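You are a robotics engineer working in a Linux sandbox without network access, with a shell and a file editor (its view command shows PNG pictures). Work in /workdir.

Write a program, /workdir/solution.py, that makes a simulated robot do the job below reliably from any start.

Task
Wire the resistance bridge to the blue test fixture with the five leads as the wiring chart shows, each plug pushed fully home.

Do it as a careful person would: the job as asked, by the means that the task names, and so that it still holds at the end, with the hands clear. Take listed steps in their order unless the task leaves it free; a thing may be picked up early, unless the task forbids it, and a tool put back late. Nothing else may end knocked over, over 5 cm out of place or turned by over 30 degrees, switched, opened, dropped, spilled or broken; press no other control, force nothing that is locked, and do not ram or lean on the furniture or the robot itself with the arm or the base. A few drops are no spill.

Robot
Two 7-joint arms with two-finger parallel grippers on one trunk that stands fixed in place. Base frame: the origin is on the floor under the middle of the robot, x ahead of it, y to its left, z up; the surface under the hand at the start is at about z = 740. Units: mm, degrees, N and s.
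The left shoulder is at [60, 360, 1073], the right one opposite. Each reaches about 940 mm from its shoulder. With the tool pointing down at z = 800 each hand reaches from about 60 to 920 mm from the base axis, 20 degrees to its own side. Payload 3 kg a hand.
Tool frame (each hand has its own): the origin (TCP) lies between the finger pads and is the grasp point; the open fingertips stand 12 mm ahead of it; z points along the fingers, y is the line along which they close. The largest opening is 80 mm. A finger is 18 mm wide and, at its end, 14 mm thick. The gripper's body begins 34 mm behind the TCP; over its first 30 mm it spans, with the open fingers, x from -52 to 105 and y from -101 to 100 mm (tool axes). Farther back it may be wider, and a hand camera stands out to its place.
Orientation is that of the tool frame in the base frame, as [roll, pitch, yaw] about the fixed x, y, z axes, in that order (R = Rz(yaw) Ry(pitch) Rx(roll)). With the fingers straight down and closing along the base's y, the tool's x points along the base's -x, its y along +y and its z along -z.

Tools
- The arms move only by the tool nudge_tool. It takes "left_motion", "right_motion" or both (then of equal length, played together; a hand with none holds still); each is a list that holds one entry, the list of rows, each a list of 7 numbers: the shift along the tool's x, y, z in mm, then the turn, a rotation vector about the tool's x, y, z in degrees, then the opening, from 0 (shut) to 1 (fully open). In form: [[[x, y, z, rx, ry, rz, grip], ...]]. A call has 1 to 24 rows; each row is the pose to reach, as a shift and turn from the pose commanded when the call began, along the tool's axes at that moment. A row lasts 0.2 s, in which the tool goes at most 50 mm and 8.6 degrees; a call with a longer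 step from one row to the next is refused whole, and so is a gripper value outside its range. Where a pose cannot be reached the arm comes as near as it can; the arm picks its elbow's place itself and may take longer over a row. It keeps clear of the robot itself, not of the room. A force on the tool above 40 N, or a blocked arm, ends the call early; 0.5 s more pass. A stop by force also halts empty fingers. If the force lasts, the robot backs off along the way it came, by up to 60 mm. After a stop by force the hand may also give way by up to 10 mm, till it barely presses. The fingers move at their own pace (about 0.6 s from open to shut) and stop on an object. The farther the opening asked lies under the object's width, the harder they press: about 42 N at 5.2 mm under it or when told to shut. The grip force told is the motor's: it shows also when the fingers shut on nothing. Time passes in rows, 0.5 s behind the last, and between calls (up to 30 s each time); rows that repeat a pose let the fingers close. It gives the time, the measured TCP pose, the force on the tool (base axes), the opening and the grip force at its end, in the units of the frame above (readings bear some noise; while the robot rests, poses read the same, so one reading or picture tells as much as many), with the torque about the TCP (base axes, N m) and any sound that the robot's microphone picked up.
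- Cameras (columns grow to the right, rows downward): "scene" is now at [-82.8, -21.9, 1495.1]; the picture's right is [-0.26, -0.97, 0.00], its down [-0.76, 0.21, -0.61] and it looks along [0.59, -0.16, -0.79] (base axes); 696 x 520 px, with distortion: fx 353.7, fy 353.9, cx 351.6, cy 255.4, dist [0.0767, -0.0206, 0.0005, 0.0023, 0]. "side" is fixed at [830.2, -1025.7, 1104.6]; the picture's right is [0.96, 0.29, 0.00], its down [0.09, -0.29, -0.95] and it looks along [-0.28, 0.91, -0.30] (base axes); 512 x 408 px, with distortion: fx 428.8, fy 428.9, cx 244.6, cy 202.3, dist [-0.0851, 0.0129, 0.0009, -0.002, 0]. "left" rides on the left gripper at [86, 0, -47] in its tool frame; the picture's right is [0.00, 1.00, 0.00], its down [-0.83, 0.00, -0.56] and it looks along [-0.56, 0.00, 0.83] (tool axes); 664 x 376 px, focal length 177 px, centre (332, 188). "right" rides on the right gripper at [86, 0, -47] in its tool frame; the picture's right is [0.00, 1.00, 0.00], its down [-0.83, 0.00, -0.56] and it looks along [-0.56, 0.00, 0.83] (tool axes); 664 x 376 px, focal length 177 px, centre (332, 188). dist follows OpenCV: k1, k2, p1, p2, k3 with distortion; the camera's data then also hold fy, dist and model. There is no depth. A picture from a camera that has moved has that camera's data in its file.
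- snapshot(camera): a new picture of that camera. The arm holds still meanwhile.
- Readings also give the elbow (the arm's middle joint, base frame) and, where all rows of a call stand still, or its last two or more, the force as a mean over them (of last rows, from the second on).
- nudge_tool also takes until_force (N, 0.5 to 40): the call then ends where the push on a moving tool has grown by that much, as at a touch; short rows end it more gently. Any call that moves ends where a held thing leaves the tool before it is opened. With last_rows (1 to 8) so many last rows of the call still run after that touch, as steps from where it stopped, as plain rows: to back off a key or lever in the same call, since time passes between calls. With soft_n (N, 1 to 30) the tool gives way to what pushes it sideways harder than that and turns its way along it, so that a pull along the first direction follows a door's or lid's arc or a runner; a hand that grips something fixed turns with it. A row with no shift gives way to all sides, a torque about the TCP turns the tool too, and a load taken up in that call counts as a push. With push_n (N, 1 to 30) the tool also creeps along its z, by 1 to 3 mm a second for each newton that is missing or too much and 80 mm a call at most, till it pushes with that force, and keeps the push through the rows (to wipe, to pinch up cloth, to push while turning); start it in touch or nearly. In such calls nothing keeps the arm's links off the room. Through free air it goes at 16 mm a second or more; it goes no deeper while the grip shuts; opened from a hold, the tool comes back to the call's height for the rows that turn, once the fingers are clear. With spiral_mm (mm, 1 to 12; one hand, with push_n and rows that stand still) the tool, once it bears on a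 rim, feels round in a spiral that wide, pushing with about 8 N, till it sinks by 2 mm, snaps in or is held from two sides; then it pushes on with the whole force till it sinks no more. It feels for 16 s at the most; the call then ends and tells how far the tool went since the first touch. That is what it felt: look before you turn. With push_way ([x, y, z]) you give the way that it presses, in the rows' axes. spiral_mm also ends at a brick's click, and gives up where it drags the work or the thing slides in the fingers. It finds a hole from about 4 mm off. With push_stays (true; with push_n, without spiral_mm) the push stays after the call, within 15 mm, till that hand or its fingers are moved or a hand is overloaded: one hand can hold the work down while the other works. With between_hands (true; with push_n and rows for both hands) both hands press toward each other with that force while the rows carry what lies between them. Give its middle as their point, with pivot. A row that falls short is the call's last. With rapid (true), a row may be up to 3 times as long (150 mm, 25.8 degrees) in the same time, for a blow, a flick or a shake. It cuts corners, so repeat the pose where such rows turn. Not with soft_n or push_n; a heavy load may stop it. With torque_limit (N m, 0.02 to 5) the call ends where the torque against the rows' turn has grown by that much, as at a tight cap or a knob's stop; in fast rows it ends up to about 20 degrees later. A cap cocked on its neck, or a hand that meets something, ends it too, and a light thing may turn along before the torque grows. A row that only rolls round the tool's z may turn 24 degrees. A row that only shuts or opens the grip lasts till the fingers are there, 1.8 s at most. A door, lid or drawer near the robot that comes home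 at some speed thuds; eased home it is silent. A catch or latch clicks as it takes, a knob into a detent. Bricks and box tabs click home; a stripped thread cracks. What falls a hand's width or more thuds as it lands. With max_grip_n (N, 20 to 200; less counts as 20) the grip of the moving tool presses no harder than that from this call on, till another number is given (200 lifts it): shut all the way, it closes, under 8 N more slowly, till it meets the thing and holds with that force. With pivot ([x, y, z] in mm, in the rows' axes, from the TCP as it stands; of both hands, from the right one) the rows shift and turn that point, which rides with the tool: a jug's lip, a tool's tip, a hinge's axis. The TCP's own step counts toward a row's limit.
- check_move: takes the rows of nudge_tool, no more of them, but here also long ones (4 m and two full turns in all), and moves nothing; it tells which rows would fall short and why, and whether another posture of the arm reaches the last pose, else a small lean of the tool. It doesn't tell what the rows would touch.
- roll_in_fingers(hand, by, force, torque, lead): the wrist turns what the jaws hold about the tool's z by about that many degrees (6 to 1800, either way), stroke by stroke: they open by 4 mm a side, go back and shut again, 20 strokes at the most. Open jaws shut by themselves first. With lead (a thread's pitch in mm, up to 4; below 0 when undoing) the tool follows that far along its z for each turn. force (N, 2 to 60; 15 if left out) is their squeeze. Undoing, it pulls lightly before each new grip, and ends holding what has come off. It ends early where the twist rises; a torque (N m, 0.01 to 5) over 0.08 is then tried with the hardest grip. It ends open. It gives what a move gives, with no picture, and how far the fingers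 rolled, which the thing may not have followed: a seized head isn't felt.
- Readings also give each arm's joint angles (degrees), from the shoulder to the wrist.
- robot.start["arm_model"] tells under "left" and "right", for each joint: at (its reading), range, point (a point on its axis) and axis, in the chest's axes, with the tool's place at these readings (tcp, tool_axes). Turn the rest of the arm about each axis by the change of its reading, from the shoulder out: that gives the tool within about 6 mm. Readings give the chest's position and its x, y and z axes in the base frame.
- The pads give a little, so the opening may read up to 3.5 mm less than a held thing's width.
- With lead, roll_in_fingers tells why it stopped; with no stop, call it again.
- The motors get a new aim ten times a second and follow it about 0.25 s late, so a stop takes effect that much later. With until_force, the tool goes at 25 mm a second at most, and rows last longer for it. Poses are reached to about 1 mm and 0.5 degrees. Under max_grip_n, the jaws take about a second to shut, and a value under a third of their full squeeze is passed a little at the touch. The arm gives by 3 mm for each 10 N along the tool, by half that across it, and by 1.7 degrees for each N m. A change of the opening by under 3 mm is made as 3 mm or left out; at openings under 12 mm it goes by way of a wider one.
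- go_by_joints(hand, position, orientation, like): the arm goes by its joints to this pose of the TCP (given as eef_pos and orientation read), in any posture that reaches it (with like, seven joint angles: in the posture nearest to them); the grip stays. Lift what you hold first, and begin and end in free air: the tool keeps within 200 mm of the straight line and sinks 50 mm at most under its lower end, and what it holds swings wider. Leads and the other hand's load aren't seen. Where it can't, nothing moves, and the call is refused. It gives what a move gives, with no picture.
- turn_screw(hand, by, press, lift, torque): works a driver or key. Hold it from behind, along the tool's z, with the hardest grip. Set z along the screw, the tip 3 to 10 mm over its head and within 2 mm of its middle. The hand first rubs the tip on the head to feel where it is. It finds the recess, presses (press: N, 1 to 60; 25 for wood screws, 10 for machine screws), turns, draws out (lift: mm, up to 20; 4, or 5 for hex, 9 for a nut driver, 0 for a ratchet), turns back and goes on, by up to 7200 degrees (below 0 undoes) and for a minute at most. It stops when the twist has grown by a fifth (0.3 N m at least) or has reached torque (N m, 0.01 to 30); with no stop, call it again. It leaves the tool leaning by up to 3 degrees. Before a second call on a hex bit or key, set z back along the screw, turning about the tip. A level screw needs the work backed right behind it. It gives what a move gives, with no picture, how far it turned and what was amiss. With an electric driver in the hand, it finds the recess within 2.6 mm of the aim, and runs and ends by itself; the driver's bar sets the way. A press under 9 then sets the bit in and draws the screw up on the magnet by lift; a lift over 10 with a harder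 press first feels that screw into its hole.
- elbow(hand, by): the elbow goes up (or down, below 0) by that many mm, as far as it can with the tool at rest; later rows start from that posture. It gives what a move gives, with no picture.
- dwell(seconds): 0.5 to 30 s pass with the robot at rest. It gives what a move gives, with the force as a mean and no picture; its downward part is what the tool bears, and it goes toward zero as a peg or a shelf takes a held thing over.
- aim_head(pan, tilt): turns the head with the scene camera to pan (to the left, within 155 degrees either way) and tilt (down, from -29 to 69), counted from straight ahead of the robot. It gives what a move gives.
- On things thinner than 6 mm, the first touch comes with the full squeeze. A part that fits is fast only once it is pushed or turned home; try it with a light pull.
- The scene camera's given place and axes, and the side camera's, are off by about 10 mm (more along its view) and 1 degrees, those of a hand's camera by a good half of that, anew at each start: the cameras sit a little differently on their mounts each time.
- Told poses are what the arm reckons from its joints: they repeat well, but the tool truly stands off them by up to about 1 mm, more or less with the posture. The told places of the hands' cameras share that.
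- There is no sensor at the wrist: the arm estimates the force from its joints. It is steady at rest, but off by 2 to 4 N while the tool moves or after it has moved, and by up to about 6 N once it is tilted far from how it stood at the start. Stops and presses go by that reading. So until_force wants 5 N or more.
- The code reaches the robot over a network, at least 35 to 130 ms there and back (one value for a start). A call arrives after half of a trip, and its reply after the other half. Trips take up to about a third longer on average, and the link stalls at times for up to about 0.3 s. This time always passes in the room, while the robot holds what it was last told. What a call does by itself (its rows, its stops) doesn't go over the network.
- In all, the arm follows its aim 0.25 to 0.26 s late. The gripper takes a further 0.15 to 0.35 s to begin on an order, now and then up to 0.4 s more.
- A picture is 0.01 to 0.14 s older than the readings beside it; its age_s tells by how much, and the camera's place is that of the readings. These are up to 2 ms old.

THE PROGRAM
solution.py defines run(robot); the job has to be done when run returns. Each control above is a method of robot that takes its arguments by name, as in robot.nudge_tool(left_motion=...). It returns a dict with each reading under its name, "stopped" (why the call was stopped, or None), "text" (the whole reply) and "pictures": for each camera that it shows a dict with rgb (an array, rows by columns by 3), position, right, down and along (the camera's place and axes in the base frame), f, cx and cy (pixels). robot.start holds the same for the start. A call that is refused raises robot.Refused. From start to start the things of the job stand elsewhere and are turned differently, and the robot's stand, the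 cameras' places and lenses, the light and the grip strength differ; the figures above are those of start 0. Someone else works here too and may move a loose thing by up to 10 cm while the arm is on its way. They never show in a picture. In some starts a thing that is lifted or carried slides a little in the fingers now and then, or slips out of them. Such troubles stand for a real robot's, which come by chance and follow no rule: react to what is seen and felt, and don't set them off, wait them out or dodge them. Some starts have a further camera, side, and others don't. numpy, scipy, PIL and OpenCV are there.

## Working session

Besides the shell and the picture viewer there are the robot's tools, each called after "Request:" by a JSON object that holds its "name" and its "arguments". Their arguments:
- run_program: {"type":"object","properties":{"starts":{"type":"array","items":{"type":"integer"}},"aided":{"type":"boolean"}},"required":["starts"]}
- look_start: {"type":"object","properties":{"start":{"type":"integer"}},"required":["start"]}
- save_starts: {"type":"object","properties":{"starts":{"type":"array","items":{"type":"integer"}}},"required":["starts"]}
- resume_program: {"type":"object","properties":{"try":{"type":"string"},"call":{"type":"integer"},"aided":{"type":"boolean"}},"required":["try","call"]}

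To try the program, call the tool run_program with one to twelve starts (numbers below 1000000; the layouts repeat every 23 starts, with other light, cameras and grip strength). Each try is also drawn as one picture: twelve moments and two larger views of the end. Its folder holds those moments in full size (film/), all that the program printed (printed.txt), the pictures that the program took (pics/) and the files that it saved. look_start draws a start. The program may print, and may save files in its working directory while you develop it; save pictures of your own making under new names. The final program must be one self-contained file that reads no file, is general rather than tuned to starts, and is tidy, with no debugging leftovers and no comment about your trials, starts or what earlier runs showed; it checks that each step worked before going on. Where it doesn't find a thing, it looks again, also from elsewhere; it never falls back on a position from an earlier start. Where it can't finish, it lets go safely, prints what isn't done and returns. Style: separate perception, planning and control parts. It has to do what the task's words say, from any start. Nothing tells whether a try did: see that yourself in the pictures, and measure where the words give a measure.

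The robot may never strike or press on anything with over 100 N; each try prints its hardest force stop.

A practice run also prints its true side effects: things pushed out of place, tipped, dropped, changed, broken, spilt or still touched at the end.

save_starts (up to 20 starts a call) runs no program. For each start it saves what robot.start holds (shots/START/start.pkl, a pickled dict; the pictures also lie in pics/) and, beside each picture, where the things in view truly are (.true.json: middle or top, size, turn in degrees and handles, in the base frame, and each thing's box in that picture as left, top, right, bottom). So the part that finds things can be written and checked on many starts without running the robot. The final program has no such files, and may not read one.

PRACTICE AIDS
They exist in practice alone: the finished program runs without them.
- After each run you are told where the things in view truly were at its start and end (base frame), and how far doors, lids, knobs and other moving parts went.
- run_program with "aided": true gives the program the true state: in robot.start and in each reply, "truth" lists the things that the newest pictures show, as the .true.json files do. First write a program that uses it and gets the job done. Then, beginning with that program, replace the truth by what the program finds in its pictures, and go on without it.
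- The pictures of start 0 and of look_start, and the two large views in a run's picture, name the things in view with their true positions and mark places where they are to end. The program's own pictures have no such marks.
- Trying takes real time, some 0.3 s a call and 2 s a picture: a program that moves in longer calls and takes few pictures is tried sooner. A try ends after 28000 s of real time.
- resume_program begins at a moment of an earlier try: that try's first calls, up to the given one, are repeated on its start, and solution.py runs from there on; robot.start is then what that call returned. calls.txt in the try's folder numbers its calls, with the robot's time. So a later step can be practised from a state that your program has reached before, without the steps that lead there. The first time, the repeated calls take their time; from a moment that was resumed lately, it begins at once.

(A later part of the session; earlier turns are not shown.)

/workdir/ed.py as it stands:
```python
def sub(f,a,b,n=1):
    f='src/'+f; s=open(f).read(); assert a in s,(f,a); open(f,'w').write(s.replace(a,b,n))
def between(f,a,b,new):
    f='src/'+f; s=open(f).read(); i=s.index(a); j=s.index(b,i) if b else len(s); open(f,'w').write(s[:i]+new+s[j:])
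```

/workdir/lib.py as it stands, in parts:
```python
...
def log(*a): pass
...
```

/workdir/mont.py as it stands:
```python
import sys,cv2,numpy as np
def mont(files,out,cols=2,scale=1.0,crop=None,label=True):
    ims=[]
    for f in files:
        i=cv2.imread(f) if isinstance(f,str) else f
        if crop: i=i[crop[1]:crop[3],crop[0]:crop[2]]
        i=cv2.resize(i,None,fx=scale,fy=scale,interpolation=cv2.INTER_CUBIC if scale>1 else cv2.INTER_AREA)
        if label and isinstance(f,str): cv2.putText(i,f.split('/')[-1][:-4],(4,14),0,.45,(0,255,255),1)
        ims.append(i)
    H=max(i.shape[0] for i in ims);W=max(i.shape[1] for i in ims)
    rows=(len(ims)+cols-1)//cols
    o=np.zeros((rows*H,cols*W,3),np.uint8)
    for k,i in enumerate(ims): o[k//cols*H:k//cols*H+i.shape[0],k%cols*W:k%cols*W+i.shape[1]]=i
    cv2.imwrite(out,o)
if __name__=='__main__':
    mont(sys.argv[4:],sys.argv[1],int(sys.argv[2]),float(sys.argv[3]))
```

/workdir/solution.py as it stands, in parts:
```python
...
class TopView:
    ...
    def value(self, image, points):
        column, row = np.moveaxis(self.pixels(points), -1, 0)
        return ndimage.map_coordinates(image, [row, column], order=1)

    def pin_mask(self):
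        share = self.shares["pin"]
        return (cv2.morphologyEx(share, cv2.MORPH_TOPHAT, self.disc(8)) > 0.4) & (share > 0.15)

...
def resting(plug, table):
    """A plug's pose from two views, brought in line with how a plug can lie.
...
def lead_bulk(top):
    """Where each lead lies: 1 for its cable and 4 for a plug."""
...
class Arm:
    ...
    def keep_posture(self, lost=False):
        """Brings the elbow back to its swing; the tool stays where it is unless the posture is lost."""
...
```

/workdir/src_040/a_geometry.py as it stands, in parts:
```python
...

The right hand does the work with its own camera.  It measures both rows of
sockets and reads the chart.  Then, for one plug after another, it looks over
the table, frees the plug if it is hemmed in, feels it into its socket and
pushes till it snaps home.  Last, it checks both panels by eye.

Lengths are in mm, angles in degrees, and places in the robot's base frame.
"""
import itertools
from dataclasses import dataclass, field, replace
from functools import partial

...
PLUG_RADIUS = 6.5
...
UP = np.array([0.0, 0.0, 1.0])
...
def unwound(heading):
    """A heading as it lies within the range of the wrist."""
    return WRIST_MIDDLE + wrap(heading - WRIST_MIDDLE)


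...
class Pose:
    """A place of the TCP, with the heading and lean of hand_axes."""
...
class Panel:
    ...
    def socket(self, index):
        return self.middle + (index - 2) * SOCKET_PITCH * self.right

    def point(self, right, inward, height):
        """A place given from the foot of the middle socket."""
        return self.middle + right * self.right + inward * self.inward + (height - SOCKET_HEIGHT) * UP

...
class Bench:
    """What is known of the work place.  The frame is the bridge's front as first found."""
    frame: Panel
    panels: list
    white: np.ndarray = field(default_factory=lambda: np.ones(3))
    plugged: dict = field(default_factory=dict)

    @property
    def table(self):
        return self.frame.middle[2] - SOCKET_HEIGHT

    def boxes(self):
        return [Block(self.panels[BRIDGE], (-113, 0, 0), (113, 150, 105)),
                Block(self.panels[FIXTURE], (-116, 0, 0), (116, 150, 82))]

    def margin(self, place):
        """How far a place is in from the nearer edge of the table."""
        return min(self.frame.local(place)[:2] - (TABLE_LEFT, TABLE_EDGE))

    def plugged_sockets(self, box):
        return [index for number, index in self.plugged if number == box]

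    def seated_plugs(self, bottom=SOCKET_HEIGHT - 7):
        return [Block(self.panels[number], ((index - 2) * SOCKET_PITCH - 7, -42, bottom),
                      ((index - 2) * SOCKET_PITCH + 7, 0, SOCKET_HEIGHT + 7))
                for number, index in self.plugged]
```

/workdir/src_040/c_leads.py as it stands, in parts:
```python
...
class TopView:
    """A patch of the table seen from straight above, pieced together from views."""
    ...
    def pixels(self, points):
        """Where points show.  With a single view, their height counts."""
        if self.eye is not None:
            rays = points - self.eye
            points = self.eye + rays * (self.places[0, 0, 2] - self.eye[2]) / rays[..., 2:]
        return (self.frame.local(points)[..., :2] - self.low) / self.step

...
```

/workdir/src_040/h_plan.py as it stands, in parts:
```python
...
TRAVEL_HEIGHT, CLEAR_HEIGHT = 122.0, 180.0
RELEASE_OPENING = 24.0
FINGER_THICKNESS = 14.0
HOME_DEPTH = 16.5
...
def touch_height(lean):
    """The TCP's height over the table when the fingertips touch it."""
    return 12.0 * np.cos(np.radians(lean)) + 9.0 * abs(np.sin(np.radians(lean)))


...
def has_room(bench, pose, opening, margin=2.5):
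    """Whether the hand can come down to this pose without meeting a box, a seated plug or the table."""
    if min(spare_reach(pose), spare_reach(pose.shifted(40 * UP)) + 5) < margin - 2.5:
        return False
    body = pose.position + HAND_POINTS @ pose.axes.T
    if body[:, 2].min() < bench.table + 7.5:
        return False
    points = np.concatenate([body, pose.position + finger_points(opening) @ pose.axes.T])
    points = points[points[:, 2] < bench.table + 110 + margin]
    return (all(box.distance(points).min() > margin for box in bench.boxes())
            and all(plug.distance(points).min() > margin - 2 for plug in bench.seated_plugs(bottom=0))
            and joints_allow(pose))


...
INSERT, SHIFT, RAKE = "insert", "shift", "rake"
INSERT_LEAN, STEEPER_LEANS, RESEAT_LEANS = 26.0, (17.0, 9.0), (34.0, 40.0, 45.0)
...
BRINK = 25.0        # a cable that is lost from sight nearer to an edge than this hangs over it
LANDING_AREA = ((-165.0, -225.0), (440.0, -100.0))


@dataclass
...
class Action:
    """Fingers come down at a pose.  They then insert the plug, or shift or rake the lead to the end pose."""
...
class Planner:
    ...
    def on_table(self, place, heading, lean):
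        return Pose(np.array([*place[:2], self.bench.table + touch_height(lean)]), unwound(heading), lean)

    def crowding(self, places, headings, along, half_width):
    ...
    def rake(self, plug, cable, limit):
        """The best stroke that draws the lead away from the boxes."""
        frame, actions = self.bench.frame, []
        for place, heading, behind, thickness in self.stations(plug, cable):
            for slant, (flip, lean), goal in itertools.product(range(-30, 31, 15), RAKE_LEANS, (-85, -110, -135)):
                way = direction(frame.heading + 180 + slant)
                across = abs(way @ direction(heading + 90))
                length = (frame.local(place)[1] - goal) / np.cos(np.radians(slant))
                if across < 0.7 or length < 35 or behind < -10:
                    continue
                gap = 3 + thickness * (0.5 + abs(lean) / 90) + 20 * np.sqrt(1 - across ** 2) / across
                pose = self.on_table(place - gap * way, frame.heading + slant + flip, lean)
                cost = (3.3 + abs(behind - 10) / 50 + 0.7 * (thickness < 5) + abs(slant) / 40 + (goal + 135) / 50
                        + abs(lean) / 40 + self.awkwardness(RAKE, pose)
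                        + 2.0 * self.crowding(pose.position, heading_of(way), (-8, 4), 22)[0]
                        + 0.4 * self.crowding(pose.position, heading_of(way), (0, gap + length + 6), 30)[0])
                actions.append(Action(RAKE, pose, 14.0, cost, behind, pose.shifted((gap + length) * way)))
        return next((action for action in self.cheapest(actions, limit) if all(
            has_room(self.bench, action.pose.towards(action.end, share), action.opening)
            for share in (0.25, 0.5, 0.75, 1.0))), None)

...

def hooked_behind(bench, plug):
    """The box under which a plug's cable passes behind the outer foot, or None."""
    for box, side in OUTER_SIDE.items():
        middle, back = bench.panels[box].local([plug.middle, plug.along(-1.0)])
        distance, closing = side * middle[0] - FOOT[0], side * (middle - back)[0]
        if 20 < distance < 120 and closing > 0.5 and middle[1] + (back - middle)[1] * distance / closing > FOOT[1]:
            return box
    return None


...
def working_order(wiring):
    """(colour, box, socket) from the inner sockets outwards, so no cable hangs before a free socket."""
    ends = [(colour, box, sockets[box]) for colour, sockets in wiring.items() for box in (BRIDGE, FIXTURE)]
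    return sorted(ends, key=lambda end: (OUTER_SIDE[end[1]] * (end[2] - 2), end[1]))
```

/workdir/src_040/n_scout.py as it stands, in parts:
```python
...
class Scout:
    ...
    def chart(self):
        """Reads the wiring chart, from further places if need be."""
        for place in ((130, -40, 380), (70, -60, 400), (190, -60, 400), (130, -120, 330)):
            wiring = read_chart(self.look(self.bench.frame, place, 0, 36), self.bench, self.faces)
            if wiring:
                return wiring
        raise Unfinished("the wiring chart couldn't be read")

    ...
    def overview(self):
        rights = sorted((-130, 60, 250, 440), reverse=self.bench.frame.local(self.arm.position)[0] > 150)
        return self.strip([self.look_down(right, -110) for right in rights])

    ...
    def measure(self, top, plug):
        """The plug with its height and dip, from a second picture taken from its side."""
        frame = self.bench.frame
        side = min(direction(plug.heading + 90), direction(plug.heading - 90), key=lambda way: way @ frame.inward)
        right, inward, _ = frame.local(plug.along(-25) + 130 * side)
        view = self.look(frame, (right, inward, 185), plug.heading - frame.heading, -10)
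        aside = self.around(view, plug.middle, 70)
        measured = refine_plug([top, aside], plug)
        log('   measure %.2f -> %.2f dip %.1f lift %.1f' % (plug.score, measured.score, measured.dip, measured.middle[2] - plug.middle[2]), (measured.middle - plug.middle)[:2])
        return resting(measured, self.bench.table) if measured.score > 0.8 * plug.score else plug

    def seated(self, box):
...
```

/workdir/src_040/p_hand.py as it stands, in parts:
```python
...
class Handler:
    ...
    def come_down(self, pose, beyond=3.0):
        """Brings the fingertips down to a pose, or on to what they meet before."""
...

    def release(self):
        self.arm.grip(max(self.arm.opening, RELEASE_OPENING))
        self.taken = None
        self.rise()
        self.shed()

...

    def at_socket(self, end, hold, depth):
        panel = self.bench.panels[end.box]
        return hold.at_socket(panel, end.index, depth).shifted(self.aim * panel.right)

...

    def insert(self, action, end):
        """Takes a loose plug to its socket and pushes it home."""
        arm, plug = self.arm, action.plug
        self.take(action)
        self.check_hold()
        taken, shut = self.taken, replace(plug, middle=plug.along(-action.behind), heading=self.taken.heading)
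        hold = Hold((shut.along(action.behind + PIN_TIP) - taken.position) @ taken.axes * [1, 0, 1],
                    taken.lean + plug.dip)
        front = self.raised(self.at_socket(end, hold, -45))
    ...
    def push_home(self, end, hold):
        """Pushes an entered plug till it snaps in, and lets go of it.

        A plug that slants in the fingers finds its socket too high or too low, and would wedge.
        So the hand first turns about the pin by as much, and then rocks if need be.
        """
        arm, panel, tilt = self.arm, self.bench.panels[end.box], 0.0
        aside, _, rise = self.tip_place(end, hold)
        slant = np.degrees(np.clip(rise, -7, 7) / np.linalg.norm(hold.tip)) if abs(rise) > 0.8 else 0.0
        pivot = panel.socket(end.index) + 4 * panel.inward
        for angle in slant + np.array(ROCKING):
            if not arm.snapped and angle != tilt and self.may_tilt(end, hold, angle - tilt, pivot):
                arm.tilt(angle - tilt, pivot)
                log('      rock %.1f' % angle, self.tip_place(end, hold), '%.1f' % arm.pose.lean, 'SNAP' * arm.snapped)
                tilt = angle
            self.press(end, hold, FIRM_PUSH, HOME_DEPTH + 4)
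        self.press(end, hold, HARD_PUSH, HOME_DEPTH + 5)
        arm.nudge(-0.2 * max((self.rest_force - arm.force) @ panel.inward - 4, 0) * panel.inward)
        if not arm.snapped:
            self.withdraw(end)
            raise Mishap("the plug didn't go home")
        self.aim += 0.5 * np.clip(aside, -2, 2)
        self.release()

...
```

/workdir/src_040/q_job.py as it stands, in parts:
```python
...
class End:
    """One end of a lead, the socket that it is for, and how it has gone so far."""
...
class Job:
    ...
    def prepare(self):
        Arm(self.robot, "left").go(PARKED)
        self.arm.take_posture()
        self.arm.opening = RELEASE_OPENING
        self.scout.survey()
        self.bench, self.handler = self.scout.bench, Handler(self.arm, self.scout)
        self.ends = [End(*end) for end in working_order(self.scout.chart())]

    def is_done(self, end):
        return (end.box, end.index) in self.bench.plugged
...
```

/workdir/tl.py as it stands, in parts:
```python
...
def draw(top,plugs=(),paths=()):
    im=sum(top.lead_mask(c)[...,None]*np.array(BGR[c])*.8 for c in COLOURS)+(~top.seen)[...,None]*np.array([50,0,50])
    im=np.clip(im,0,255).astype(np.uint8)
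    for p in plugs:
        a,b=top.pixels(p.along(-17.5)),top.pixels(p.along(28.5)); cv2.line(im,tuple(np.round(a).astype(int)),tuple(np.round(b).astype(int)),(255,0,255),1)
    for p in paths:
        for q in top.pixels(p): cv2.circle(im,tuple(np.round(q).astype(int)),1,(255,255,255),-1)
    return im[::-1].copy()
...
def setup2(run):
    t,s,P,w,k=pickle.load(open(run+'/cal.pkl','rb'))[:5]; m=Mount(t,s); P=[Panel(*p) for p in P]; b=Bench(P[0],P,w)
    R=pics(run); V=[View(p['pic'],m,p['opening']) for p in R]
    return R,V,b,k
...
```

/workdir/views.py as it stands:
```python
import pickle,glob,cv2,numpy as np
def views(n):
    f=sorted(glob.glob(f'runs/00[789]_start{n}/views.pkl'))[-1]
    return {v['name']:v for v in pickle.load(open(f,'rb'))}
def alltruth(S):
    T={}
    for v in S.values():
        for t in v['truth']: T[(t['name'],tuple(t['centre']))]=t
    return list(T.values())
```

```bash
cd /workdir && grep -n "\.table\b" src/*.py | cut -c1-170 && cat > /tmp/p1.py <<'E'
from ed import *
sub('a_geometry.py','''The right hand does the work with its own camera.  It measures both rows of
sockets and reads the chart.  Then, for one plug after another, it looks over
the table, frees the plug if it is hemmed in, feels it into its socket and
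pushes till it snaps home.  Last, it checks both panels by eye.
''','''The right hand does the work with its own camera.  It measures both rows of
sockets, reads the chart and feels how high the table is.  Then, for one plug
after another, it looks over the table, frees the plug if it is hemmed in,
feels it into its socket and pushes till it snaps home.  Last, it checks both
panels by eye.
''')
sub('a_geometry.py','''    plugged: dict = field(default_factory=dict)
''','''    plugged: dict = field(default_factory=dict)
    relief: np.ndarray = field(default_factory=lambda: np.zeros(3))
''')
sub('a_geometry.py','''    def boxes(self):''','''    def ground(self, place):
        """The table's height at a place as the arm feels it, which may differ a little from what is seen."""
        return self.table + self.relief[0] + self.relief[1:] @ self.frame.local(place)[:2]

    def fit_ground(self, touches):
        """Lays a plane through the places at which the table was felt, passing over any that is far off."""
        local = self.frame.local(touches)
        terms = np.column_stack([np.ones(len(local)), local[:, :2]])
        self.relief = least_squares(lambda plane: np.append(terms @ plane - local[:, 2], 30.0 * plane[1:]),
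                                    [np.median(local[:, 2]), 0.0, 0.0], loss="cauchy", f_scale=0.4).x

    def boxes(self):''')
sub('h_plan.py','''    if body[:, 2].min() < bench.table + 7.5:''','''    if body[:, 2].min() < bench.ground(pose.position) + 7.5:''')
sub('h_plan.py','''RELEASE_OPENING = 24.0
''','''RELEASE_OPENING, NARROW_OPENING = 24.0, 14.0
''')
sub('h_plan.py','''actions.append(Action(RAKE, pose, 14.0, cost,''','''actions.append(Action(RAKE, pose, NARROW_OPENING, cost,''')
sub('h_plan.py','''LANDING_AREA = ((-165.0, -225.0), (440.0, -100.0))
''','''LANDING_AREA = ((-165.0, -225.0), (440.0, -100.0))
TOUCH_SPOTS = ((-130, -80), (-130, -225), (120, -225), (120, -80), (370, -80), (370, -225))
''')
sub('h_plan.py','''        return Pose(np.array([*place[:2], self.bench.table + touch_height(lean)]), unwound(heading), lean)
''','''        return Pose(np.array([*place[:2], self.bench.ground(place) + touch_height(lean)]), unwound(heading), lean)
''')
sub('h_plan.py','''def hooked_behind(bench, plug):''','''def bare_spots(bench, top):
    """Poses in which the fingertips meet the bare table, spread over it."""
    covered = (sum(lead_bulk(top).values()) > 0) | top.pin_mask() | ~top.seen
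    frame, distances = bench.frame, ndimage.distance_transform_edt(~covered) * top.step
    grid = np.array(list(itertools.product(range(-48, 49, 8), range(-24, 41, 4))))
    for right, inward in TOUCH_SPOTS:
        places = frame.point(right + grid[:, :1], inward + grid[:, 1:], touch_height(INSERT_LEAN))
        room = np.min([top.value(distances, places + aside * frame.right) for aside in (-18, 0, 18)], axis=0)
        order = np.argsort(np.linalg.norm(grid, axis=1) / 10 - np.minimum(room, 25))
        poses = (Pose(places[k], unwound(frame.heading), INSERT_LEAN) for k in order if room[k] > 11)
        yield from itertools.islice((pose for pose in poses if has_room(bench, pose, NARROW_OPENING, 12.0)), 1)


def hooked_behind(bench, plug):''')
sub('n_scout.py','''        return resting(measured, self.bench.table) if measured.score > 0.8 * plug.score else plug
''','''        ground = self.bench.ground(plug.middle)
        if measured.score > 0.8 * plug.score:
            return resting(measured, ground)
        return replace(plug, middle=np.append(plug.middle[:2], ground + PLUG_RADIUS))
''')
sub('p_hand.py','''    def release(self):''','''    def feel_table(self, poses):
        """Touches the table in these poses, to learn how it lies in the arm's own reckoning."""
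        touches = []
        for pose in poses:
            self.arm.opening = NARROW_OPENING
            self.arm.keep_posture()
            with suppress(Mishap):
                self.come_down(pose, beyond=9.0)
                if self.arm.reply["stopped"]:
                    touches.append(self.arm.position - touch_height(self.arm.pose.lean) * UP)
            self.rise()
        self.arm.opening = RELEASE_OPENING
        if len(touches) >= 4:
            self.bench.fit_ground(touches)
        log('ground', self.bench.relief * [1, 1000, 1000], [(self.bench.frame.local(t).round(1).tolist(), round(float(t[2] - self.bench.ground(t)), 1)) for t in touches])

    def release(self):''')
between('p_hand.py','''    def at_socket(self, end, hold, depth):''','''    def insert(self''','''    def felt_panel(self, end):
        """An end's panel, where it is felt rather than seen."""
        panel = self.bench.panels[end.box]
        rise = self.bench.ground(panel.socket(end.index)) - self.bench.table
        return replace(panel, middle=panel.middle + self.aim * panel.right + rise * UP)

    def at_socket(self, end, hold, depth):
        return hold.at_socket(self.felt_panel(end), end.index, depth)

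    def tip_place(self, end, hold):
        """The held plug's tip against the mouth of the socket: to the right, in, and up."""
        panel = self.felt_panel(end)
        return panel.local(self.arm.position + self.arm.axes @ hold.tip) - panel.local(panel.socket(end.index))

''')
sub('p_hand.py','''        arm, panel, tilt = self.arm, self.bench.panels[end.box], 0.0
''','''        arm, panel, tilt = self.arm, self.felt_panel(end), 0.0
''')
sub('a_geometry.py','''import itertools
''','''import itertools
from contextlib import suppress
''')
sub('q_job.py','''        self.ends = [End(*end) for end in working_order(self.scout.chart())]
''','''        self.ends = [End(*end) for end in working_order(self.scout.chart())]
        self.handler.feel_table(bare_spots(self.bench, self.scout.overview()))
''')
E
PYTHONPATH=. python /tmp/p1.py && ./mk.sh dbg2.py && python -c "import ast;ast.parse(open('solution.py').read())" && cat lib.py | head -20; grep -n "on_table(" src/*.py | cut -c1-160
```

```text
src/h_plan.py:75:    if body[:, 2].min() < bench.table + 7.5:
src/h_plan.py:78:    points = points[points[:, 2] < bench.table + 110 + margin]
src/h_plan.py:164:        return Pose(np.array([*place[:2], self.bench.table + touch_height(lean)]), unwound(heading), lean)
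src/n_scout.py:147:        return resting(measured, self.bench.table) if measured.score > 0.8 * plug.score else plug
src/p_hand.py:30:        return within_reach(pose.at_height(self.bench.table + height))
src/p_hand.py:39:        waypoints = [pose.shifted(40 * UP)] if pose.position[2] < self.bench.table + TRAVEL_HEIGHT - 50 else []
src/p_hand.py:45:        if not (self.arm.go(self.raised(pose), pose.at_height(self.bench.table + 80), step=30.0)
src/p_hand.py:95:        if self.arm.go(self.raised(pose), pose.at_height(self.bench.table + 80), step=20.0):
import glob
def log(*a): pass
for _f in sorted(glob.glob('/workdir/src/[a-y]_*.py')): exec(compile(open(_f).read(),_f,'exec'))
src/h_plan.py:164:    def on_table(self, place, heading, lean):
src/h_plan.py:179:        pose = self.on_table(place, heading + skew, lean)
src/h_plan.py:259:            end = self.on_table(grips[k], headings[k] + flip, grip.lean)
src/h_plan.py:260:            later = self.on_table(plugs[k] - 10 * direction(headings[k]), headings[k], INSERT_LEAN)
src/h_plan.py:296:                action.end = self.on_table(place, action.pose.heading, 0.0)
src/h_plan.py:312:                pose = self.on_table(place - gap * way, frame.heading + slant + flip, lean)
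```

```bash
cd /workdir && cat > t74.py <<'E'
from tl import *
import os
runs=[r for r in sorted(os.listdir('runs')) if os.path.exists(f'runs/{r}/state.pkl') and os.path.exists(f'runs/{r}/log.txt') and open(f'runs/{r}/log.txt').readline().startswith('mount')][-40:]
seen=set(); ims=[]
for run in runs[::-1]:
    n=int(run.split('start')[1])%23
    if n in seen: continue
    seen.add(n)
    R,V,b,k=setup2('runs/'+run)
    i=[int(l.split()[0][2:])-4 for l in open('runs/'+run+'/log.txt') if l.startswith('#p')][0]
    top=TopView(V[i:i+4],b,(-230,-290),(560,90),1.25); t=time.time()
    S=list(bare_spots(b,top)); print(run,len(S),'%.2f s'%(time.time()-t),[b.frame.local(s.position)[:2].round().tolist() for s in S])
    im=draw(top)[::-1].copy()
    for s in S:
        c=top.pixels(s.position); cv2.rectangle(im,(int(c[0]-17),int(c[1]-5)),(int(c[0]+17),int(c[1]+8)),(255,255,255),1)
    ims.append(cv2.resize(im[::-1],None,fx=.66,fy=.66,interpolation=cv2.INTER_AREA))
    if len(ims)==12: break
while len(ims)%3: ims.append(0*ims[0])
cv2.imwrite('v/a.png',np.vstack([np.hstack(ims[i:i+3]) for i in range(0,len(ims),3)]))
rng=np.random.default_rng(0)
for slope in (0,7):
  worst=0
  for bad in range(-1,6):
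    for _ in range(20):
        L=np.array(TOUCH_SPOTS,float); a=rng.uniform(0,6.3); pl=np.array([rng.normal(0,2),slope*np.cos(a)/1e3,slope*np.sin(a)/1e3])
        z=pl[0]+L@pl[1:]+rng.normal(0,.2,6)+3.4*(np.arange(6)==bad)
        b.fit_ground(b.frame.point(L[:,:1],L[:,1:],z[:,None]))
        e=max(abs(b.ground(b.frame.point(x,y,0))-b.table-pl[0]-pl[1:]@[x,y]) for x in(-150,400) for y in(0,-240)); worst=max(worst,e)
    print(slope,bad,'%.2f'%worst,end=' | '); worst=0
E
python t74.py
```

```text
036_start270 6 0.04 s [[-130.0, -80.0], [-130.0, -225.0], [120.0, -221.0], [120.0, -68.0], [402.0, -64.0], [394.0, -245.0]]
035_start242 6 0.03 s [[-178.0, -72.0], [-162.0, -237.0], [96.0, -249.0], [120.0, -72.0], [370.0, -76.0], [402.0, -249.0]]
035_start238 6 0.03 s [[-130.0, -84.0], [-130.0, -249.0], [96.0, -241.0], [120.0, -92.0], [322.0, -92.0], [402.0, -237.0]]
035_start235 6 0.03 s [[-130.0, -76.0], [-138.0, -209.0], [88.0, -209.0], [128.0, -40.0], [378.0, -68.0], [354.0, -197.0]]
026_start182 6 0.03 s [[-170.0, -76.0], [-146.0, -225.0], [96.0, -249.0], [104.0, -80.0], [330.0, -80.0], [386.0, -241.0]]
026_start180 6 0.03 s [[-146.0, -64.0], [-138.0, -245.0], [112.0, -201.0], [96.0, -76.0], [370.0, -68.0], [370.0, -205.0]]
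026_start176 6 0.04 s [[-130.0, -88.0], [-130.0, -241.0], [80.0, -249.0], [120.0, -88.0], [370.0, -76.0], [410.0, -249.0]]
026_start174 6 0.04 s [[-130.0, -64.0], [-122.0, -245.0], [88.0, -249.0], [120.0, -64.0], [370.0, -64.0], [410.0, -249.0]]
026_start172 6 0.04 s [[-130.0, -72.0], [-130.0, -241.0], [96.0, -249.0], [120.0, -72.0], [418.0, -76.0], [370.0, -205.0]]
026_start168 6 0.03 s [[-130.0, -84.0], [-146.0, -225.0], [120.0, -209.0], [112.0, -80.0], [370.0, -72.0], [394.0, -197.0]]
026_start165 6 0.05 s [[-162.0, -64.0], [-178.0, -201.0], [104.0, -249.0], [120.0, -40.0], [362.0, -80.0], [402.0, -249.0]]
026_start163 6 0.04 s [[-170.0, -56.0], [-154.0, -201.0], [120.0, -197.0], [88.0, -64.0], [370.0, -60.0], [394.0, -249.0]]
0 -1 0.41 | 0 0 1.11 | 0 1 0.91 | 0 2 0.45 | 0 3 0.57 | 0 4 0.69 | 0 5 0.71 | 7 -1 0.54 | 7 0 0.81 | 7 1 3.42 | 7 2 0.53 | 7 3 0.74 | 7 4 3.93 | 7 5 0.62 | 
```

View /workdir/v/a.png

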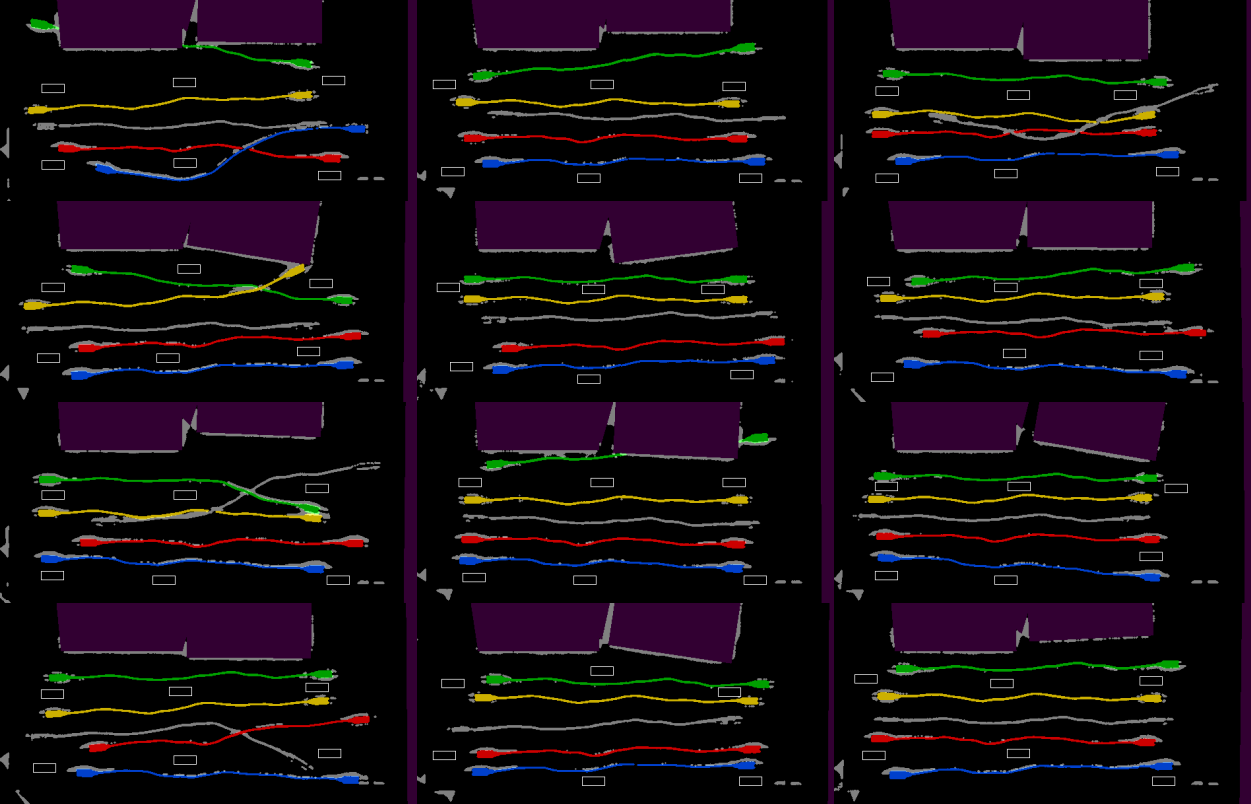

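Request:
{"name": "run_program", "arguments": {"starts": [245,255,256]}}

```text
start 245: the program ran to its end; ended at 1283 s after 781 calls; force stops 0; side effects: none; picture: runs/042_start245/film.png
truly, at the start (base frame, mm): blue test lead middle [520.0, -241.0, 742.0]; blue banana plug middle [345.0, -54.0, 746.0], turned 43.0 degrees; blue banana plug middle [695.0, -429.0, 746.0], turned 43.0 degrees; red test lead middle [600.0, -265.0, 742.0]; red banana plug middle [418.0, -84.0, 746.0], turned 45.0 degrees; red banana plug middle [781.0, -446.0, 746.0], turned 45.0 degrees; black test lead middle [682.0, -223.0, 743.0]; black banana plug middle [472.0, -82.0, 747.0], turned 47.0 degrees; black banana plug middle [897.0, -357.0, 747.0], turned 50.0 degrees; yellow test lead middle [583.0, -171.0, 742.0]; yellow banana plug middle [402.0, 11.0, 746.0], turned 45.0 degrees; yellow banana plug middle [758.0, -358.0, 746.0], turned 40.0 degrees; green test lead middle [622.0, -133.0, 743.0]; green banana plug middle [448.0, 54.0, 746.0], turned 45.0 degrees; green banana plug middle [768.0, -342.0, 746.0], turned 32.0 degrees; resistance bridge middle [643.0, 47.0, 792.0], turned -45.0 degrees
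truly, at the end (base frame, mm): blue test lead middle [601.0, -179.0, 761.0]; blue banana plug middle [621.0, -41.0, 780.0], turned -43.0 degrees; blue banana plug middle [786.0, -176.0, 780.0], turned 133.0 degrees; red test lead middle [571.0, -144.0, 762.0]; red banana plug middle [528.0, 44.0, 780.0], turned -42.0 degrees; red banana plug middle [757.0, -145.0, 780.0], turned 133.0 degrees; black test lead middle [653.0, -238.0, 755.0]; black banana plug middle [651.0, -70.0, 780.0], turned -42.0 degrees; black banana plug middle [815.0, -206.0, 780.0], turned 133.0 degrees; yellow test lead middle [566.0, -147.0, 758.0]; yellow banana plug middle [558.0, 14.0, 780.0], turned -42.0 degrees; yellow banana plug middle [729.0, -114.0, 780.0], turned 133.0 degrees; green test lead middle [643.0, -202.0, 758.0]; green banana plug middle [589.0, -14.0, 780.0], turned -42.0 degrees; green banana plug middle [843.0, -237.0, 780.0], turned 133.0 degrees; resistance bridge middle [648.0, 51.0, 792.0], turned -42.0 degrees
Setback with the black lead to socket 5 of the bridge: a finger stands on another lead
Setback with the yellow lead to socket 1 of the fixture: the plug didn't go home

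start 255: the program ran to its end; ended at 1002 s after 585 calls; force stops 0; side effects: none; picture: runs/042_start255/film.png
truly, at the start (base frame, mm): blue test lead middle [531.0, -196.0, 742.0]; blue banana plug middle [345.0, -20.0, 746.0], turned 47.0 degrees; blue banana plug middle [718.0, -372.0, 746.0], turned 47.0 degrees; red test lead middle [547.0, -133.0, 742.0]; red banana plug middle [368.0, 51.0, 746.0], turned 44.0 degrees; red banana plug middle [726.0, -317.0, 746.0], turned 44.0 degrees; black test lead middle [586.0, -121.0, 742.0]; black banana plug middle [405.0, 60.0, 746.0], turned 45.0 degrees; black banana plug middle [768.0, -302.0, 746.0], turned 45.0 degrees; yellow test lead middle [613.0, -84.0, 742.0]; yellow banana plug middle [433.0, 99.0, 746.0], turned 45.0 degrees; yellow banana plug middle [793.0, -267.0, 746.0], turned 45.0 degrees; green test lead middle [677.0, -67.0, 742.0]; green banana plug middle [493.0, 111.0, 746.0], turned 46.0 degrees; green banana plug middle [862.0, -245.0, 746.0], turned 46.0 degrees; resistance bridge middle [643.0, 117.0, 792.0], turned -45.0 degrees
truly, at the end (base frame, mm): blue test lead middle [615.0, -123.0, 760.0]; blue banana plug middle [612.0, 26.0, 780.0], turned -45.0 degrees; blue banana plug middle [782.0, -109.0, 780.0], turned 139.0 degrees; red test lead middle [569.0, -75.0, 762.0]; red banana plug middle [522.0, 115.0, 780.0], turned -45.0 degrees; red banana plug middle [750.0, -81.0, 780.0], turned 138.0 degrees; black test lead middle [667.0, -160.0, 754.0]; black banana plug middle [641.0, -4.0, 780.0], turned -45.0 degrees; black banana plug middle [814.0, -136.0, 780.0], turned 139.0 degrees; yellow test lead middle [564.0, -87.0, 757.0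]; yellow banana plug middle [552.0, 85.0, 780.0], turned -45.0 degrees; yellow banana plug middle [719.0, -53.0, 780.0], turned 138.0 degrees; green test lead middle [640.0, -130.0, 761.0]; green banana plug middle [582.0, 55.0, 780.0], turned -44.0 degrees; green banana plug middle [845.0, -164.0, 780.0], turned 138.0 degrees; resistance bridge middle [643.0, 117.0, 792.0], turned -45.0 degrees

start 256: the program ran to its end; ended at 1772 s after 1042 calls; force stops 1, the hardest at 40 N; side effects: none; picture: runs/042_start256/film.png
truly, at the start (base frame, mm): blue test lead middle [563.0, -154.0, 742.0]; blue banana plug middle [371.0, 15.0, 746.0], turned 49.0 degrees; blue banana plug middle [756.0, -323.0, 746.0], turned 49.0 degrees; red test lead middle [659.0, -172.0, 742.0]; red banana plug middle [464.0, -5.0, 746.0], turned 49.0 degrees; red banana plug middle [853.0, -340.0, 746.0], turned 49.0 degrees; black test lead middle [750.0, -74.0, 742.0]; black banana plug middle [567.0, 106.0, 746.0], turned 45.0 degrees; black banana plug middle [933.0, -254.0, 746.0], turned 45.0 degrees; yellow test lead middle [618.0, -43.0, 742.0]; yellow banana plug middle [430.0, 132.0, 746.0], turned 47.0 degrees; yellow banana plug middle [805.0, -218.0, 746.0], turned 47.0 degrees; green test lead middle [660.0, -14.0, 742.0]; green banana plug middle [486.0, 174.0, 746.0], turned 43.0 degrees; green banana plug middle [834.0, -203.0, 746.0], turned 43.0 degrees; resistance bridge middle [679.0, 153.0, 792.0], turned -45.0 degrees
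truly, at the end (base frame, mm): blue test lead middle [608.0, -105.0, 759.0]; blue banana plug middle [650.0, 49.0, 780.0], turned -40.0 degrees; blue banana plug middle [772.0, -104.0, 780.0], turned 132.0 degrees; red test lead middle [605.0, -70.0, 758.0]; red banana plug middle [555.0, 130.0, 780.0], turned -40.0 degrees; red banana plug middle [744.0, -73.0, 780.0], turned 132.0 degrees; black test lead middle [634.0, -90.0, 767.0]; black banana plug middle [682.0, 21.0, 780.0], turned -40.0 degrees; black banana plug middle [801.0, -135.0, 780.0], turned 132.0 degrees; yellow test lead middle [554.0, 9.0, 762.0]; yellow banana plug middle [586.0, 102.0, 780.0], turned -41.0 degrees; yellow banana plug middle [716.0, -41.0, 780.0], turned 132.0 degrees; green test lead middle [637.0, -83.0, 763.0]; green banana plug middle [618.0, 76.0, 780.0], turned -40.0 degrees; green banana plug middle [828.0, -166.0, 780.0], turned 132.0 degrees; test fixture middle [837.0, -45.0, 785.0], turned -48.0 degrees
Setback with the yellow lead to socket 1 of the fixture: a finger stands on another lead
Setback with the yellow lead to socket 1 of the fixture: a finger stands on another lead
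Setback with the yellow lead to socket 1 of the fixture: a finger stands on another lead
Setback with the red lead to socket 1 of the bridge: the lead is caught, or has slipped
Setback with the green lead to socket 5 of the fixture: the lead is caught, or has slipped
Setback with the green lead to socket 5 of the fixture: the lead is caught, or has slipped
```

```bash
cd /workdir; for s in 245 255 256; do echo == $s; grep -E '^(mount|ground)' runs/042_start$s/log.txt | cut -c1-260; grep -E '^\s+down' runs/042_start$s/log.txt | tail -n +7 | sed -E 's/.*down \[[^ ]* *[^ ]+ +[^ ]+ +([^]]+)\].*/\1/; s/.*down \[ *[^ ]+ +[^ ]+ +([^]]+)\].*/\1/' | cut -c1-5 | tr '\n' ' '; echo; grep -E '^\s+(enter|spiral)' runs/042_start$s/log.txt | cut -c5-36 | tr '\n' ';'; echo; grep STOP runs/042_start$s/log.txt | cut -c1-160; done; grep -v -E '^\s+(push|follow|hangs|rock|enter|spiral|measure)' runs/042_start256/log.txt | cut -c1-130 | tail -n +9 | head -130
```

```text
== 245
mount [-0.3 -0.3 -0.3] [1.4 0.2 3.6] [(array([590.2,  -9. , 775.4]), 44.9), (array([ 793.3, -172. ,  775.4]), 42.5)]
ground [ 1.6 -3.  -4.1] [([-129.3, -88.5, 2.1], -0.3), ([-129.9, -245.1, 3.2], 0.2), ([87.4, -249.6, 2.5], 0.1), ([119.5, -87.8, 1.6], -0.0), ([369.8, -76.1, 1.1], 0.3), ([409.9, -248.8, 1.0], -0.4)]
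3.1 [ 0.1 -0.1 5.4 [ 0.6 -0.1 [ 0.1 0.3 -0.1 [-1.  [-0.7 0.5 0.3 -0.4 [ 0.9 0.1 -0.1 
enter 0.0 [-0.7  7.3  0.1] aim 0;enter 0.0 [ 0.5  5.1 -0. ] aim -;spiral [ 0.  11.8  0.8] it sank ;enter 0.0 [-0.5  2.9 -0.1] aim -;spiral [-0.4  8.  -0.2] it sank ;enter 0.0 [ 0.8 11.3  0.2] aim -;enter 0.0 [-0.2  9.6 -0.6] aim -;enter 0.0 [ 1.8 11.7  0.2] aim -;enter 0.0 [-0.9  4.8 -0.5] aim 0;spiral [-1.6 11.8 -0.4] it sank ;enter 0.0 [-0.8 10.3  0.1] aim -;enter 0.0 [-0.3 10.2 -0.4] aim -;enter 0.0 [ 0.1 12.1  0.8] aim -;
== 255
mount [-0.4 -0.2 -0.2] [4.6 3.6 0.3] [(array([590.4,  64.6, 779.9]), 45.1), (array([789.4, -98.7, 779.9]), 48.0)]
ground [0.3 0.4 0.5] [([-168.9, -52.1, 0.2], -0.0), ([-130.2, -201.3, 0.2], 0.0), ([136.3, -193.0, 0.3], 0.0), ([87.6, -63.8, 0.3], -0.0), ([369.7, -60.1, 0.5], 0.0), ([386.0, -248.2, 0.3], -0.1)]
0.2 [-3.1 [-3.2 [ 0.  0.  0.1 0.  [ 0.1 0.  [ 0.3 0.1 -0.  
enter 0.0 [ 0.2 10.6 -0.3] aim 0;enter 0.0 [ 0.1 12.  -0.1] aim 0;enter 0.0 [ 0.  12.4 -0.3] aim 0;enter 0.0 [ 0.   8.2 -0.3] aim 0;enter 0.0 [ 0.1 12.4 -0. ] aim 0;enter 0.0 [-0.3 11.7 -0.1] aim 0;enter 0.0 [ 0.4 12.6 -0.5] aim 0;enter 0.0 [-0.3  5.9 -0.1] aim 0;spiral [ 0.4 16.8 -1.3] it sank ;enter 0.0 [-0.3 12.  -0.4] aim 0;enter 0.0 [ 0.5 12.   0. ] aim 0;
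== 256
mount [-0.7  0.3 -0. ] [2.2 4.7 1. ] [(array([624.5, 100.3, 780.1]), 45.1), (array([779.5, -94.5, 780.1]), 41.9)]
ground [ 0.1 -0.  -0. ] [([-130.2, -80.0, 0.2], 0.0), ([-129.6, -205.0, 0.1], -0.1), ([71.1, -204.7, 0.2], 0.0), ([119.8, -80.2, 0.2], 0.0), ([418.1, -88.4, 0.1], -0.1), ([385.9, -241.4, 0.2], 0.0)]
[-1.2 -0.2 4.  [-0.5 1.9 [1.   [0.9  [1.3  [1.5  -0.1 [ 2.1 [-0.2 [ 0.5 0.  0.  0.2 [1.7  [-1.4 0.1 -0.2 [3.8  0.  [1.   [2.4  0.2 -0.1 
enter 0.0 [ 0.9 12.9 -0.3] aim 0;enter 0.0 [ 0.3  8.6 -0.2] aim 0;enter 0.0 [-0.1 12.   0.1] aim 0;enter 0.0 [ 0.1 11.2 -0.3] aim 0;enter 0.0 [ 0.2 13.7 -0.2] aim 0;enter 0.0 [-0.3 11.9  0.1] aim 0;enter 0.0 [ 0.4 12.4 -0.2] aim 0;enter 0.0 [-0.5  7.3  0.2] aim 0;enter 0.0 [ 0.3 12.1  0.1] aim 0;enter 0.0 [0.2 8.6 0.6] aim 0.7 ;
   STOP c308 ['nudge', 'grip', 'release', 'let_go'] [-0.4 -0.1  1.5] stopped in row 1 (right hand): the force on the tool passed its limit at 40 N (the readings
#p16 c75 the black lead to socket 5 of the bridge t=123
   plug (array([-46.5, -38. ]), 135, '0.88') 
   rake 7.1 beh 10 hd -134 lean -46 op 14 [-36.5 -21.6] (array([-36.5, -85. ]), -134)
    down [-0.2  0.2 -0.1] [-1.2 -2.1  1.7] True [-85.4 -74.8 125.2  98.9 140.8  31.5  90.4]
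    raked [ 0.3 -0.1  2.8] [0.  2.1 5.8] None
#p21 c102 the black lead to socket 5 of the bridge t=172
   plug (array([-47.3, -92.2]), 140, '0.89') 
   rake 6.6 beh 10 hd 45 lean 26 op 14 [-37.3 -76. ] (array([ -37.3, -135. ]), 45)
    down [ 0.3 -0.2 -0.2] [-0.8  0.   4.7] False [-79.3 -73.2 120.2 108.4 110.2  41.4 -65.1]
    raked [-0.7  0.7 -0.2] [0.3 0.8 1. ] None
#p26 c124 the black lead to socket 5 of the bridge t=209
   plug (array([ -44.9, -144.1]), 140, '0.89') 
   shift 6.8 beh 58 hd 144 lean 0 op 16 [  13.2 -137.8] (array([  12.6, -123.3]), 124)
    down [-0.3  0.4  4. ] [0.9 1.  1.8] True [ -88.   -64.2  122.   109.7   71.9   53.3 -149.1]
    took 2.5 [-0.4  0.4  4. ]
#p33 c152 the black lead to socket 5 of the bridge t=254
   plug (array([ -46.1, -112.3]), 117, '0.85') 
   insert 0.0 beh 10 hd 117 lean 26 op 25 [ -36.6 -115.4] None
    down [-0.8 -0.6  0.3] [-0.5 -0.4  1.9] True [ -92.4  -64.1  122.2  107.7   93.4   70.1 -134.3]
    took 11.5 [-0.8 -0.6  0.4]
#p42 c192 the yellow lead to socket 1 of the fixture t=320
   plug (array([348.6, -98.7]), -42, '0.91') 
   rake 4.0 beh 10 hd 45 lean 26 op 14 [338.6 -85. ] (array([ 338.6, -135. ]), 45)
    down [ 0.5 -0.5  1.9] [0.1 0.1 1.7] True [-131.4  -75.1  126.2   79.8   96.    51.3  -82.3]
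    raked [ 0.6 -0.  -0.2] [-0.3  0.5 -0.3] None
#p47 c214 the yellow lead to socket 1 of the fixture t=356
   plug (array([ 350.8, -147.4]), -54, '0.91') 
   insert 3.7 beh 10 hd -54 lean 26 op 25 [ 341.4 -145.8] None
    down [0.  0.7 3.4] [1.  2.  2.7] True [-116.7  -84.5  115.2   87.2   62.1   45.    45.6]
   MISHAP a finger stands on another lead
#p55 c240 the yellow lead to socket 1 of the fixture t=400
   plug (array([ 350.6, -147.2]), -54, '0.90') 
   shift 6.2 beh -5 hd -54 lean 0 op 22 [ 355.5 -148.1] (array([ 351.9, -178.1]), -57)
    down [0.2 0.2 3.9] [0.9 0.7 2.2] True [-129.   -84.4  111.3   75.8   79.    71.3   32.9]
    took 11.5 [0.1 0.2 4. ]
#p62 c274 the yellow lead to socket 1 of the fixture t=460
   plug (array([ 348.7, -178.1]), -59, '0.90') 
   insert 3.6 beh 7 hd -68 lean 26 op 23 [ 341.5 -176.2] None
    down [0.9 0.7 3.3] [1.3 1.3 0.5] True [-115.   -85.9  112.6   89.8   62.    50.9   57.5]
   MISHAP a finger stands on another lead
#p70 c299 the yellow lead to socket 1 of the fixture t=505
   plug (array([ 348. , -177.5]), -58, '0.90') 
   shift 6.2 beh -20 hd 121 lean 0 op 16 [ 367.4 -182.4] (array([ 355.9, -195.6]), 102)
    down [0.8 0.2 9.9] [1.5 1.9 1.8] True [-132.2  -72.9  122.6   83.5   66.6   61.2 -145.7]
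   MISHAP a finger stands on another lead
   STOP c308 ['nudge', 'grip', 'release', 'let_go'] [-0.4 -0.1  1.5] stopped in row 1 (right hand): the force on the tool passed i
#p77 c321 the blue lead to socket 4 of the bridge t=536
   plug (array([-123. , -240.8]), 139, '0.87') 
   insert 0.0 beh 10 hd 139 lean 26 op 25 [-112. -240.] None
    down [ 1.2  0.4 -0.1] [1.3 2.2 1. ] True [ -78.   -52.6  122.4  127.8   87.1   67.6 -154.5]
    took 11.5 [ 1.2  0.4 -0.1]
#p86 c373 the yellow lead to socket 1 of the fixture t=620
   plug (array([ 347.8, -177.6]), -58, '0.90') 
   shift 4.9 beh -20 hd -73 lean 0 op 17 [ 367.2 -182.5] (array([ 382.3, -206.1]), -59)
    down [-0.2 -0.7  0.2] [ 2.1  2.6 -0.3] True [-127.   -85.   109.9   82.4   82.    71.    46.9]
    took 3.0 [-0.1 -0.6  0.2]
#p93 c407 the yellow lead to socket 1 of the fixture t=681
   plug (array([ 361.2, -202.2]), -60, '0.91') 
   insert 0.0 beh 10 hd -60 lean 26 op 25 [ 351.6 -199.5] None
    down [-0.6  0.4 -0.1] [-0.2 -0.1  5. ] False [-113.5  -85.4  113.7   95.8   68.1   45.2   43.7]
    took 12.0 [-0.7  0.5 -0.1]
rescue before the red lead to socket 2 of the fixture
#p104 c456 the black lead to socket 4 of the fixture t=774
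   plug None 
   shift 6.8 beh 118 hd 18 lean 20 op 16 [ 336. -103.] (array([ 313.6, -216. ]), 24)
    down [-0.4 -0.2  0.1] [ 0.5 -1.6  0.8] True [-124.6  -77.6  122.2   84.3   89.6   45.5  -49. ]
    took 2.3 [-0.4 -0.1  0.1]
#p116 c497 the red lead to socket 2 of the fixture t=843
   plug (array([ 474.3, -150.3]), -46, '0.88') 
   insert 0.0 beh 10 hd -46 lean 26 op 25 [ 464.3 -150. ] None
    down [0.2 0.3 0. ] [-1.9  0.9  4.8] False [-136.4  -88.4  116.1   68.2   62.5   43.5   33.9]
    took 11.5 [0.2 0.4 0. ]
      SHORT s far as the arm can: row 8 (row 8: the arm is stretched; short by 2.0 mm and 4.0 degrees) [-162.   -77.6  146.8   24.
#p127 c550 the green lead to socket 3 of the bridge t=946
   plug (array([-150.7, -117.1]), 118, '0.87') 
   insert 0.0 beh 10 hd 118 lean 26 op 25 [-141.1 -119.9] None
    down [-0.3  0.3  0. ] [-0.4  1.   3.1] True [ -82.7  -61.3  124.5  109.8   94.7   64.9 -128.8]
    took 11.7 [-0.3  0.3  0. ]
rescue before the blue lead to socket 3 of the fixture
#p136 c591 the green lead to socket 5 of the fixture t=1013
   plug (array([275.8, -85.7]), -27, '0.91') 
   rake 5.1 beh -5 hd 45 lean 26 op 14 [280.6 -64.8] (array([ 280.6, -135. ]), 45)
    down [ 0.7 -0.6  0.2] [ 1.3 -1.2  0.6] True [-124.6  -73.8  126.7   83.8   97.2   48.5  -80.2]
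    raked [-0.4  0.7 -0.1] [ 0.3 -0.1  1.4] None
#p141 c615 the blue lead to socket 3 of the fixture t=1052
   plug (array([ 312.7, -220.3]), -10, '0.91') 
   shift 4.8 beh 38 hd -11 lean 0 op 16 [ 281.  -242.1] (array([ 308.7, -228.6]), -39)
    down [-0.6 -0.5  0.1] [1.7 0.8 2.5] True [-110.3  -77.6  112.1  107.6   84.2   65.6  -22.3]
    took 2.3 [-0.5 -0.6  0.1]
#p148 c650 the blue lead to socket 3 of the fixture t=1114
   plug (array([ 348.6, -224.6]), -30, '0.90') 
   insert 0.0 beh 10 hd -30 lean 26 op 25 [ 338.9 -227.1] None
    down [-0.  -0.  -0.2] [-1.4  0.2  6.9] False [-109.2  -82.1  116.5  107.    93.2   36.4   -6.5]
    took 12.0 [-0.4 -0.4 -0.2]
#p157 c692 the yellow lead to socket 2 of the bridge t=1190
   plug (array([ -85.2, -146.1]), 117, '0.85') 
   insert 0.0 beh 10 hd 117 lean 26 op 25 [ -75.2 -149.1] None
    down [ 0.3 -0.4  0.1] [0.6 0.1 8.4] False [ -84.8  -61.7  121.1  115.3   95.9   69.1 -135.6]
    took 11.7 [1.6 0.1 0. ]
#p166 c732 the black lead to socket 4 of the fixture t=1254
   plug (array([ 392.7, -153.4]), -18, '0.95') 
   insert 0.0 beh 10 hd -18 lean 26 op 25 [ 383.3 -158.1] None
    down [ 0.2 -0.4 -0.2] [0.9 0.  4. ] False [-120.2  -85.3  115.8   89.5   90.8   38.9  -12.8]
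    took 12.0 [ 0.2 -0.5 -0.2]
#p175 c789 the red lead to socket 1 of the bridge t=1345
   plug (array([  24.2, -182.5]), 115, '0.78') 
   shift 7.6 beh -20 hd 115 lean 0 op 16 [   5.4 -175.6] (array([  57.7, -143. ]), 105)
    down [0.4 0.1 3.8] [3.8 3.  1.5] True [ -79.6  -68.2  116.2  117.    80.    57.9 -123.4]
    took 3.5 [0.5 0.3 4. ]
    shift stopped stopped in row 5 (right hand): the force on the tool changed by as much as was asked; the commanded pose now lie
   MISHAP the lead is caught, or has slipped
#p185 c825 the red lead to socket 1 of the bridge t=1409
   plug (array([  19.8, -182.3]), 95, '0.83') 
   insert 4.9 beh 10 hd 95 lean 26 op 20 [  27.5 -188.7] None
    down [0.3 0.7 0. ] [2.2 2.2 1. ] True [ -90.6  -58.7  120.9  123.6  101.8   63.5 -130.2]
    took 11.7 [0.3 0.7 0.1]
#p196 c878 the green lead to socket 5 of the fixture t=1498
   plug (array([ 192.3, -151.9]), -61, '0.83') 
   shift 6.5 beh 10 hd -91 lean -12 op 33 [ 182.7 -149. ] (array([ 209.3, -206.7]), -57)
    down [0.7 0.2 1.1] [1.  1.7 4. ] True [-103.1  -79.   110.9  103.6   95.7   71.5   64.6]
    took 12.0 [ 0.1 -0.   1.5]
    shift stopped stopped in row 3 (right hand): the force on the tool changed by as much as was asked; the commanded pose now lie
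   MISHAP the lead is caught, or has slipped
#p205 c914 the green lead to socket 5 of the fixture t=1561
   plug (array([ 198., -159.]), -80, '0.84') 
   shift 6.3 beh 10 hd -80 lean -12 op 22 [ 189.9 -153.1] (array([ 225.1, -199.5]), -53)
    down [0.2 0.1 2.3] [2.4 0.4 3.6] True [-105.   -79.5  110.3  101.9   93.5   74.7   54.3]
    took 11.5 [ 0.5 -0.   2.2]
    shift stopped stopped in row 2 (right hand): the force on the tool changed by as much as was asked; the commanded pose now lie
   MISHAP the lead is caught, or has slipped
```

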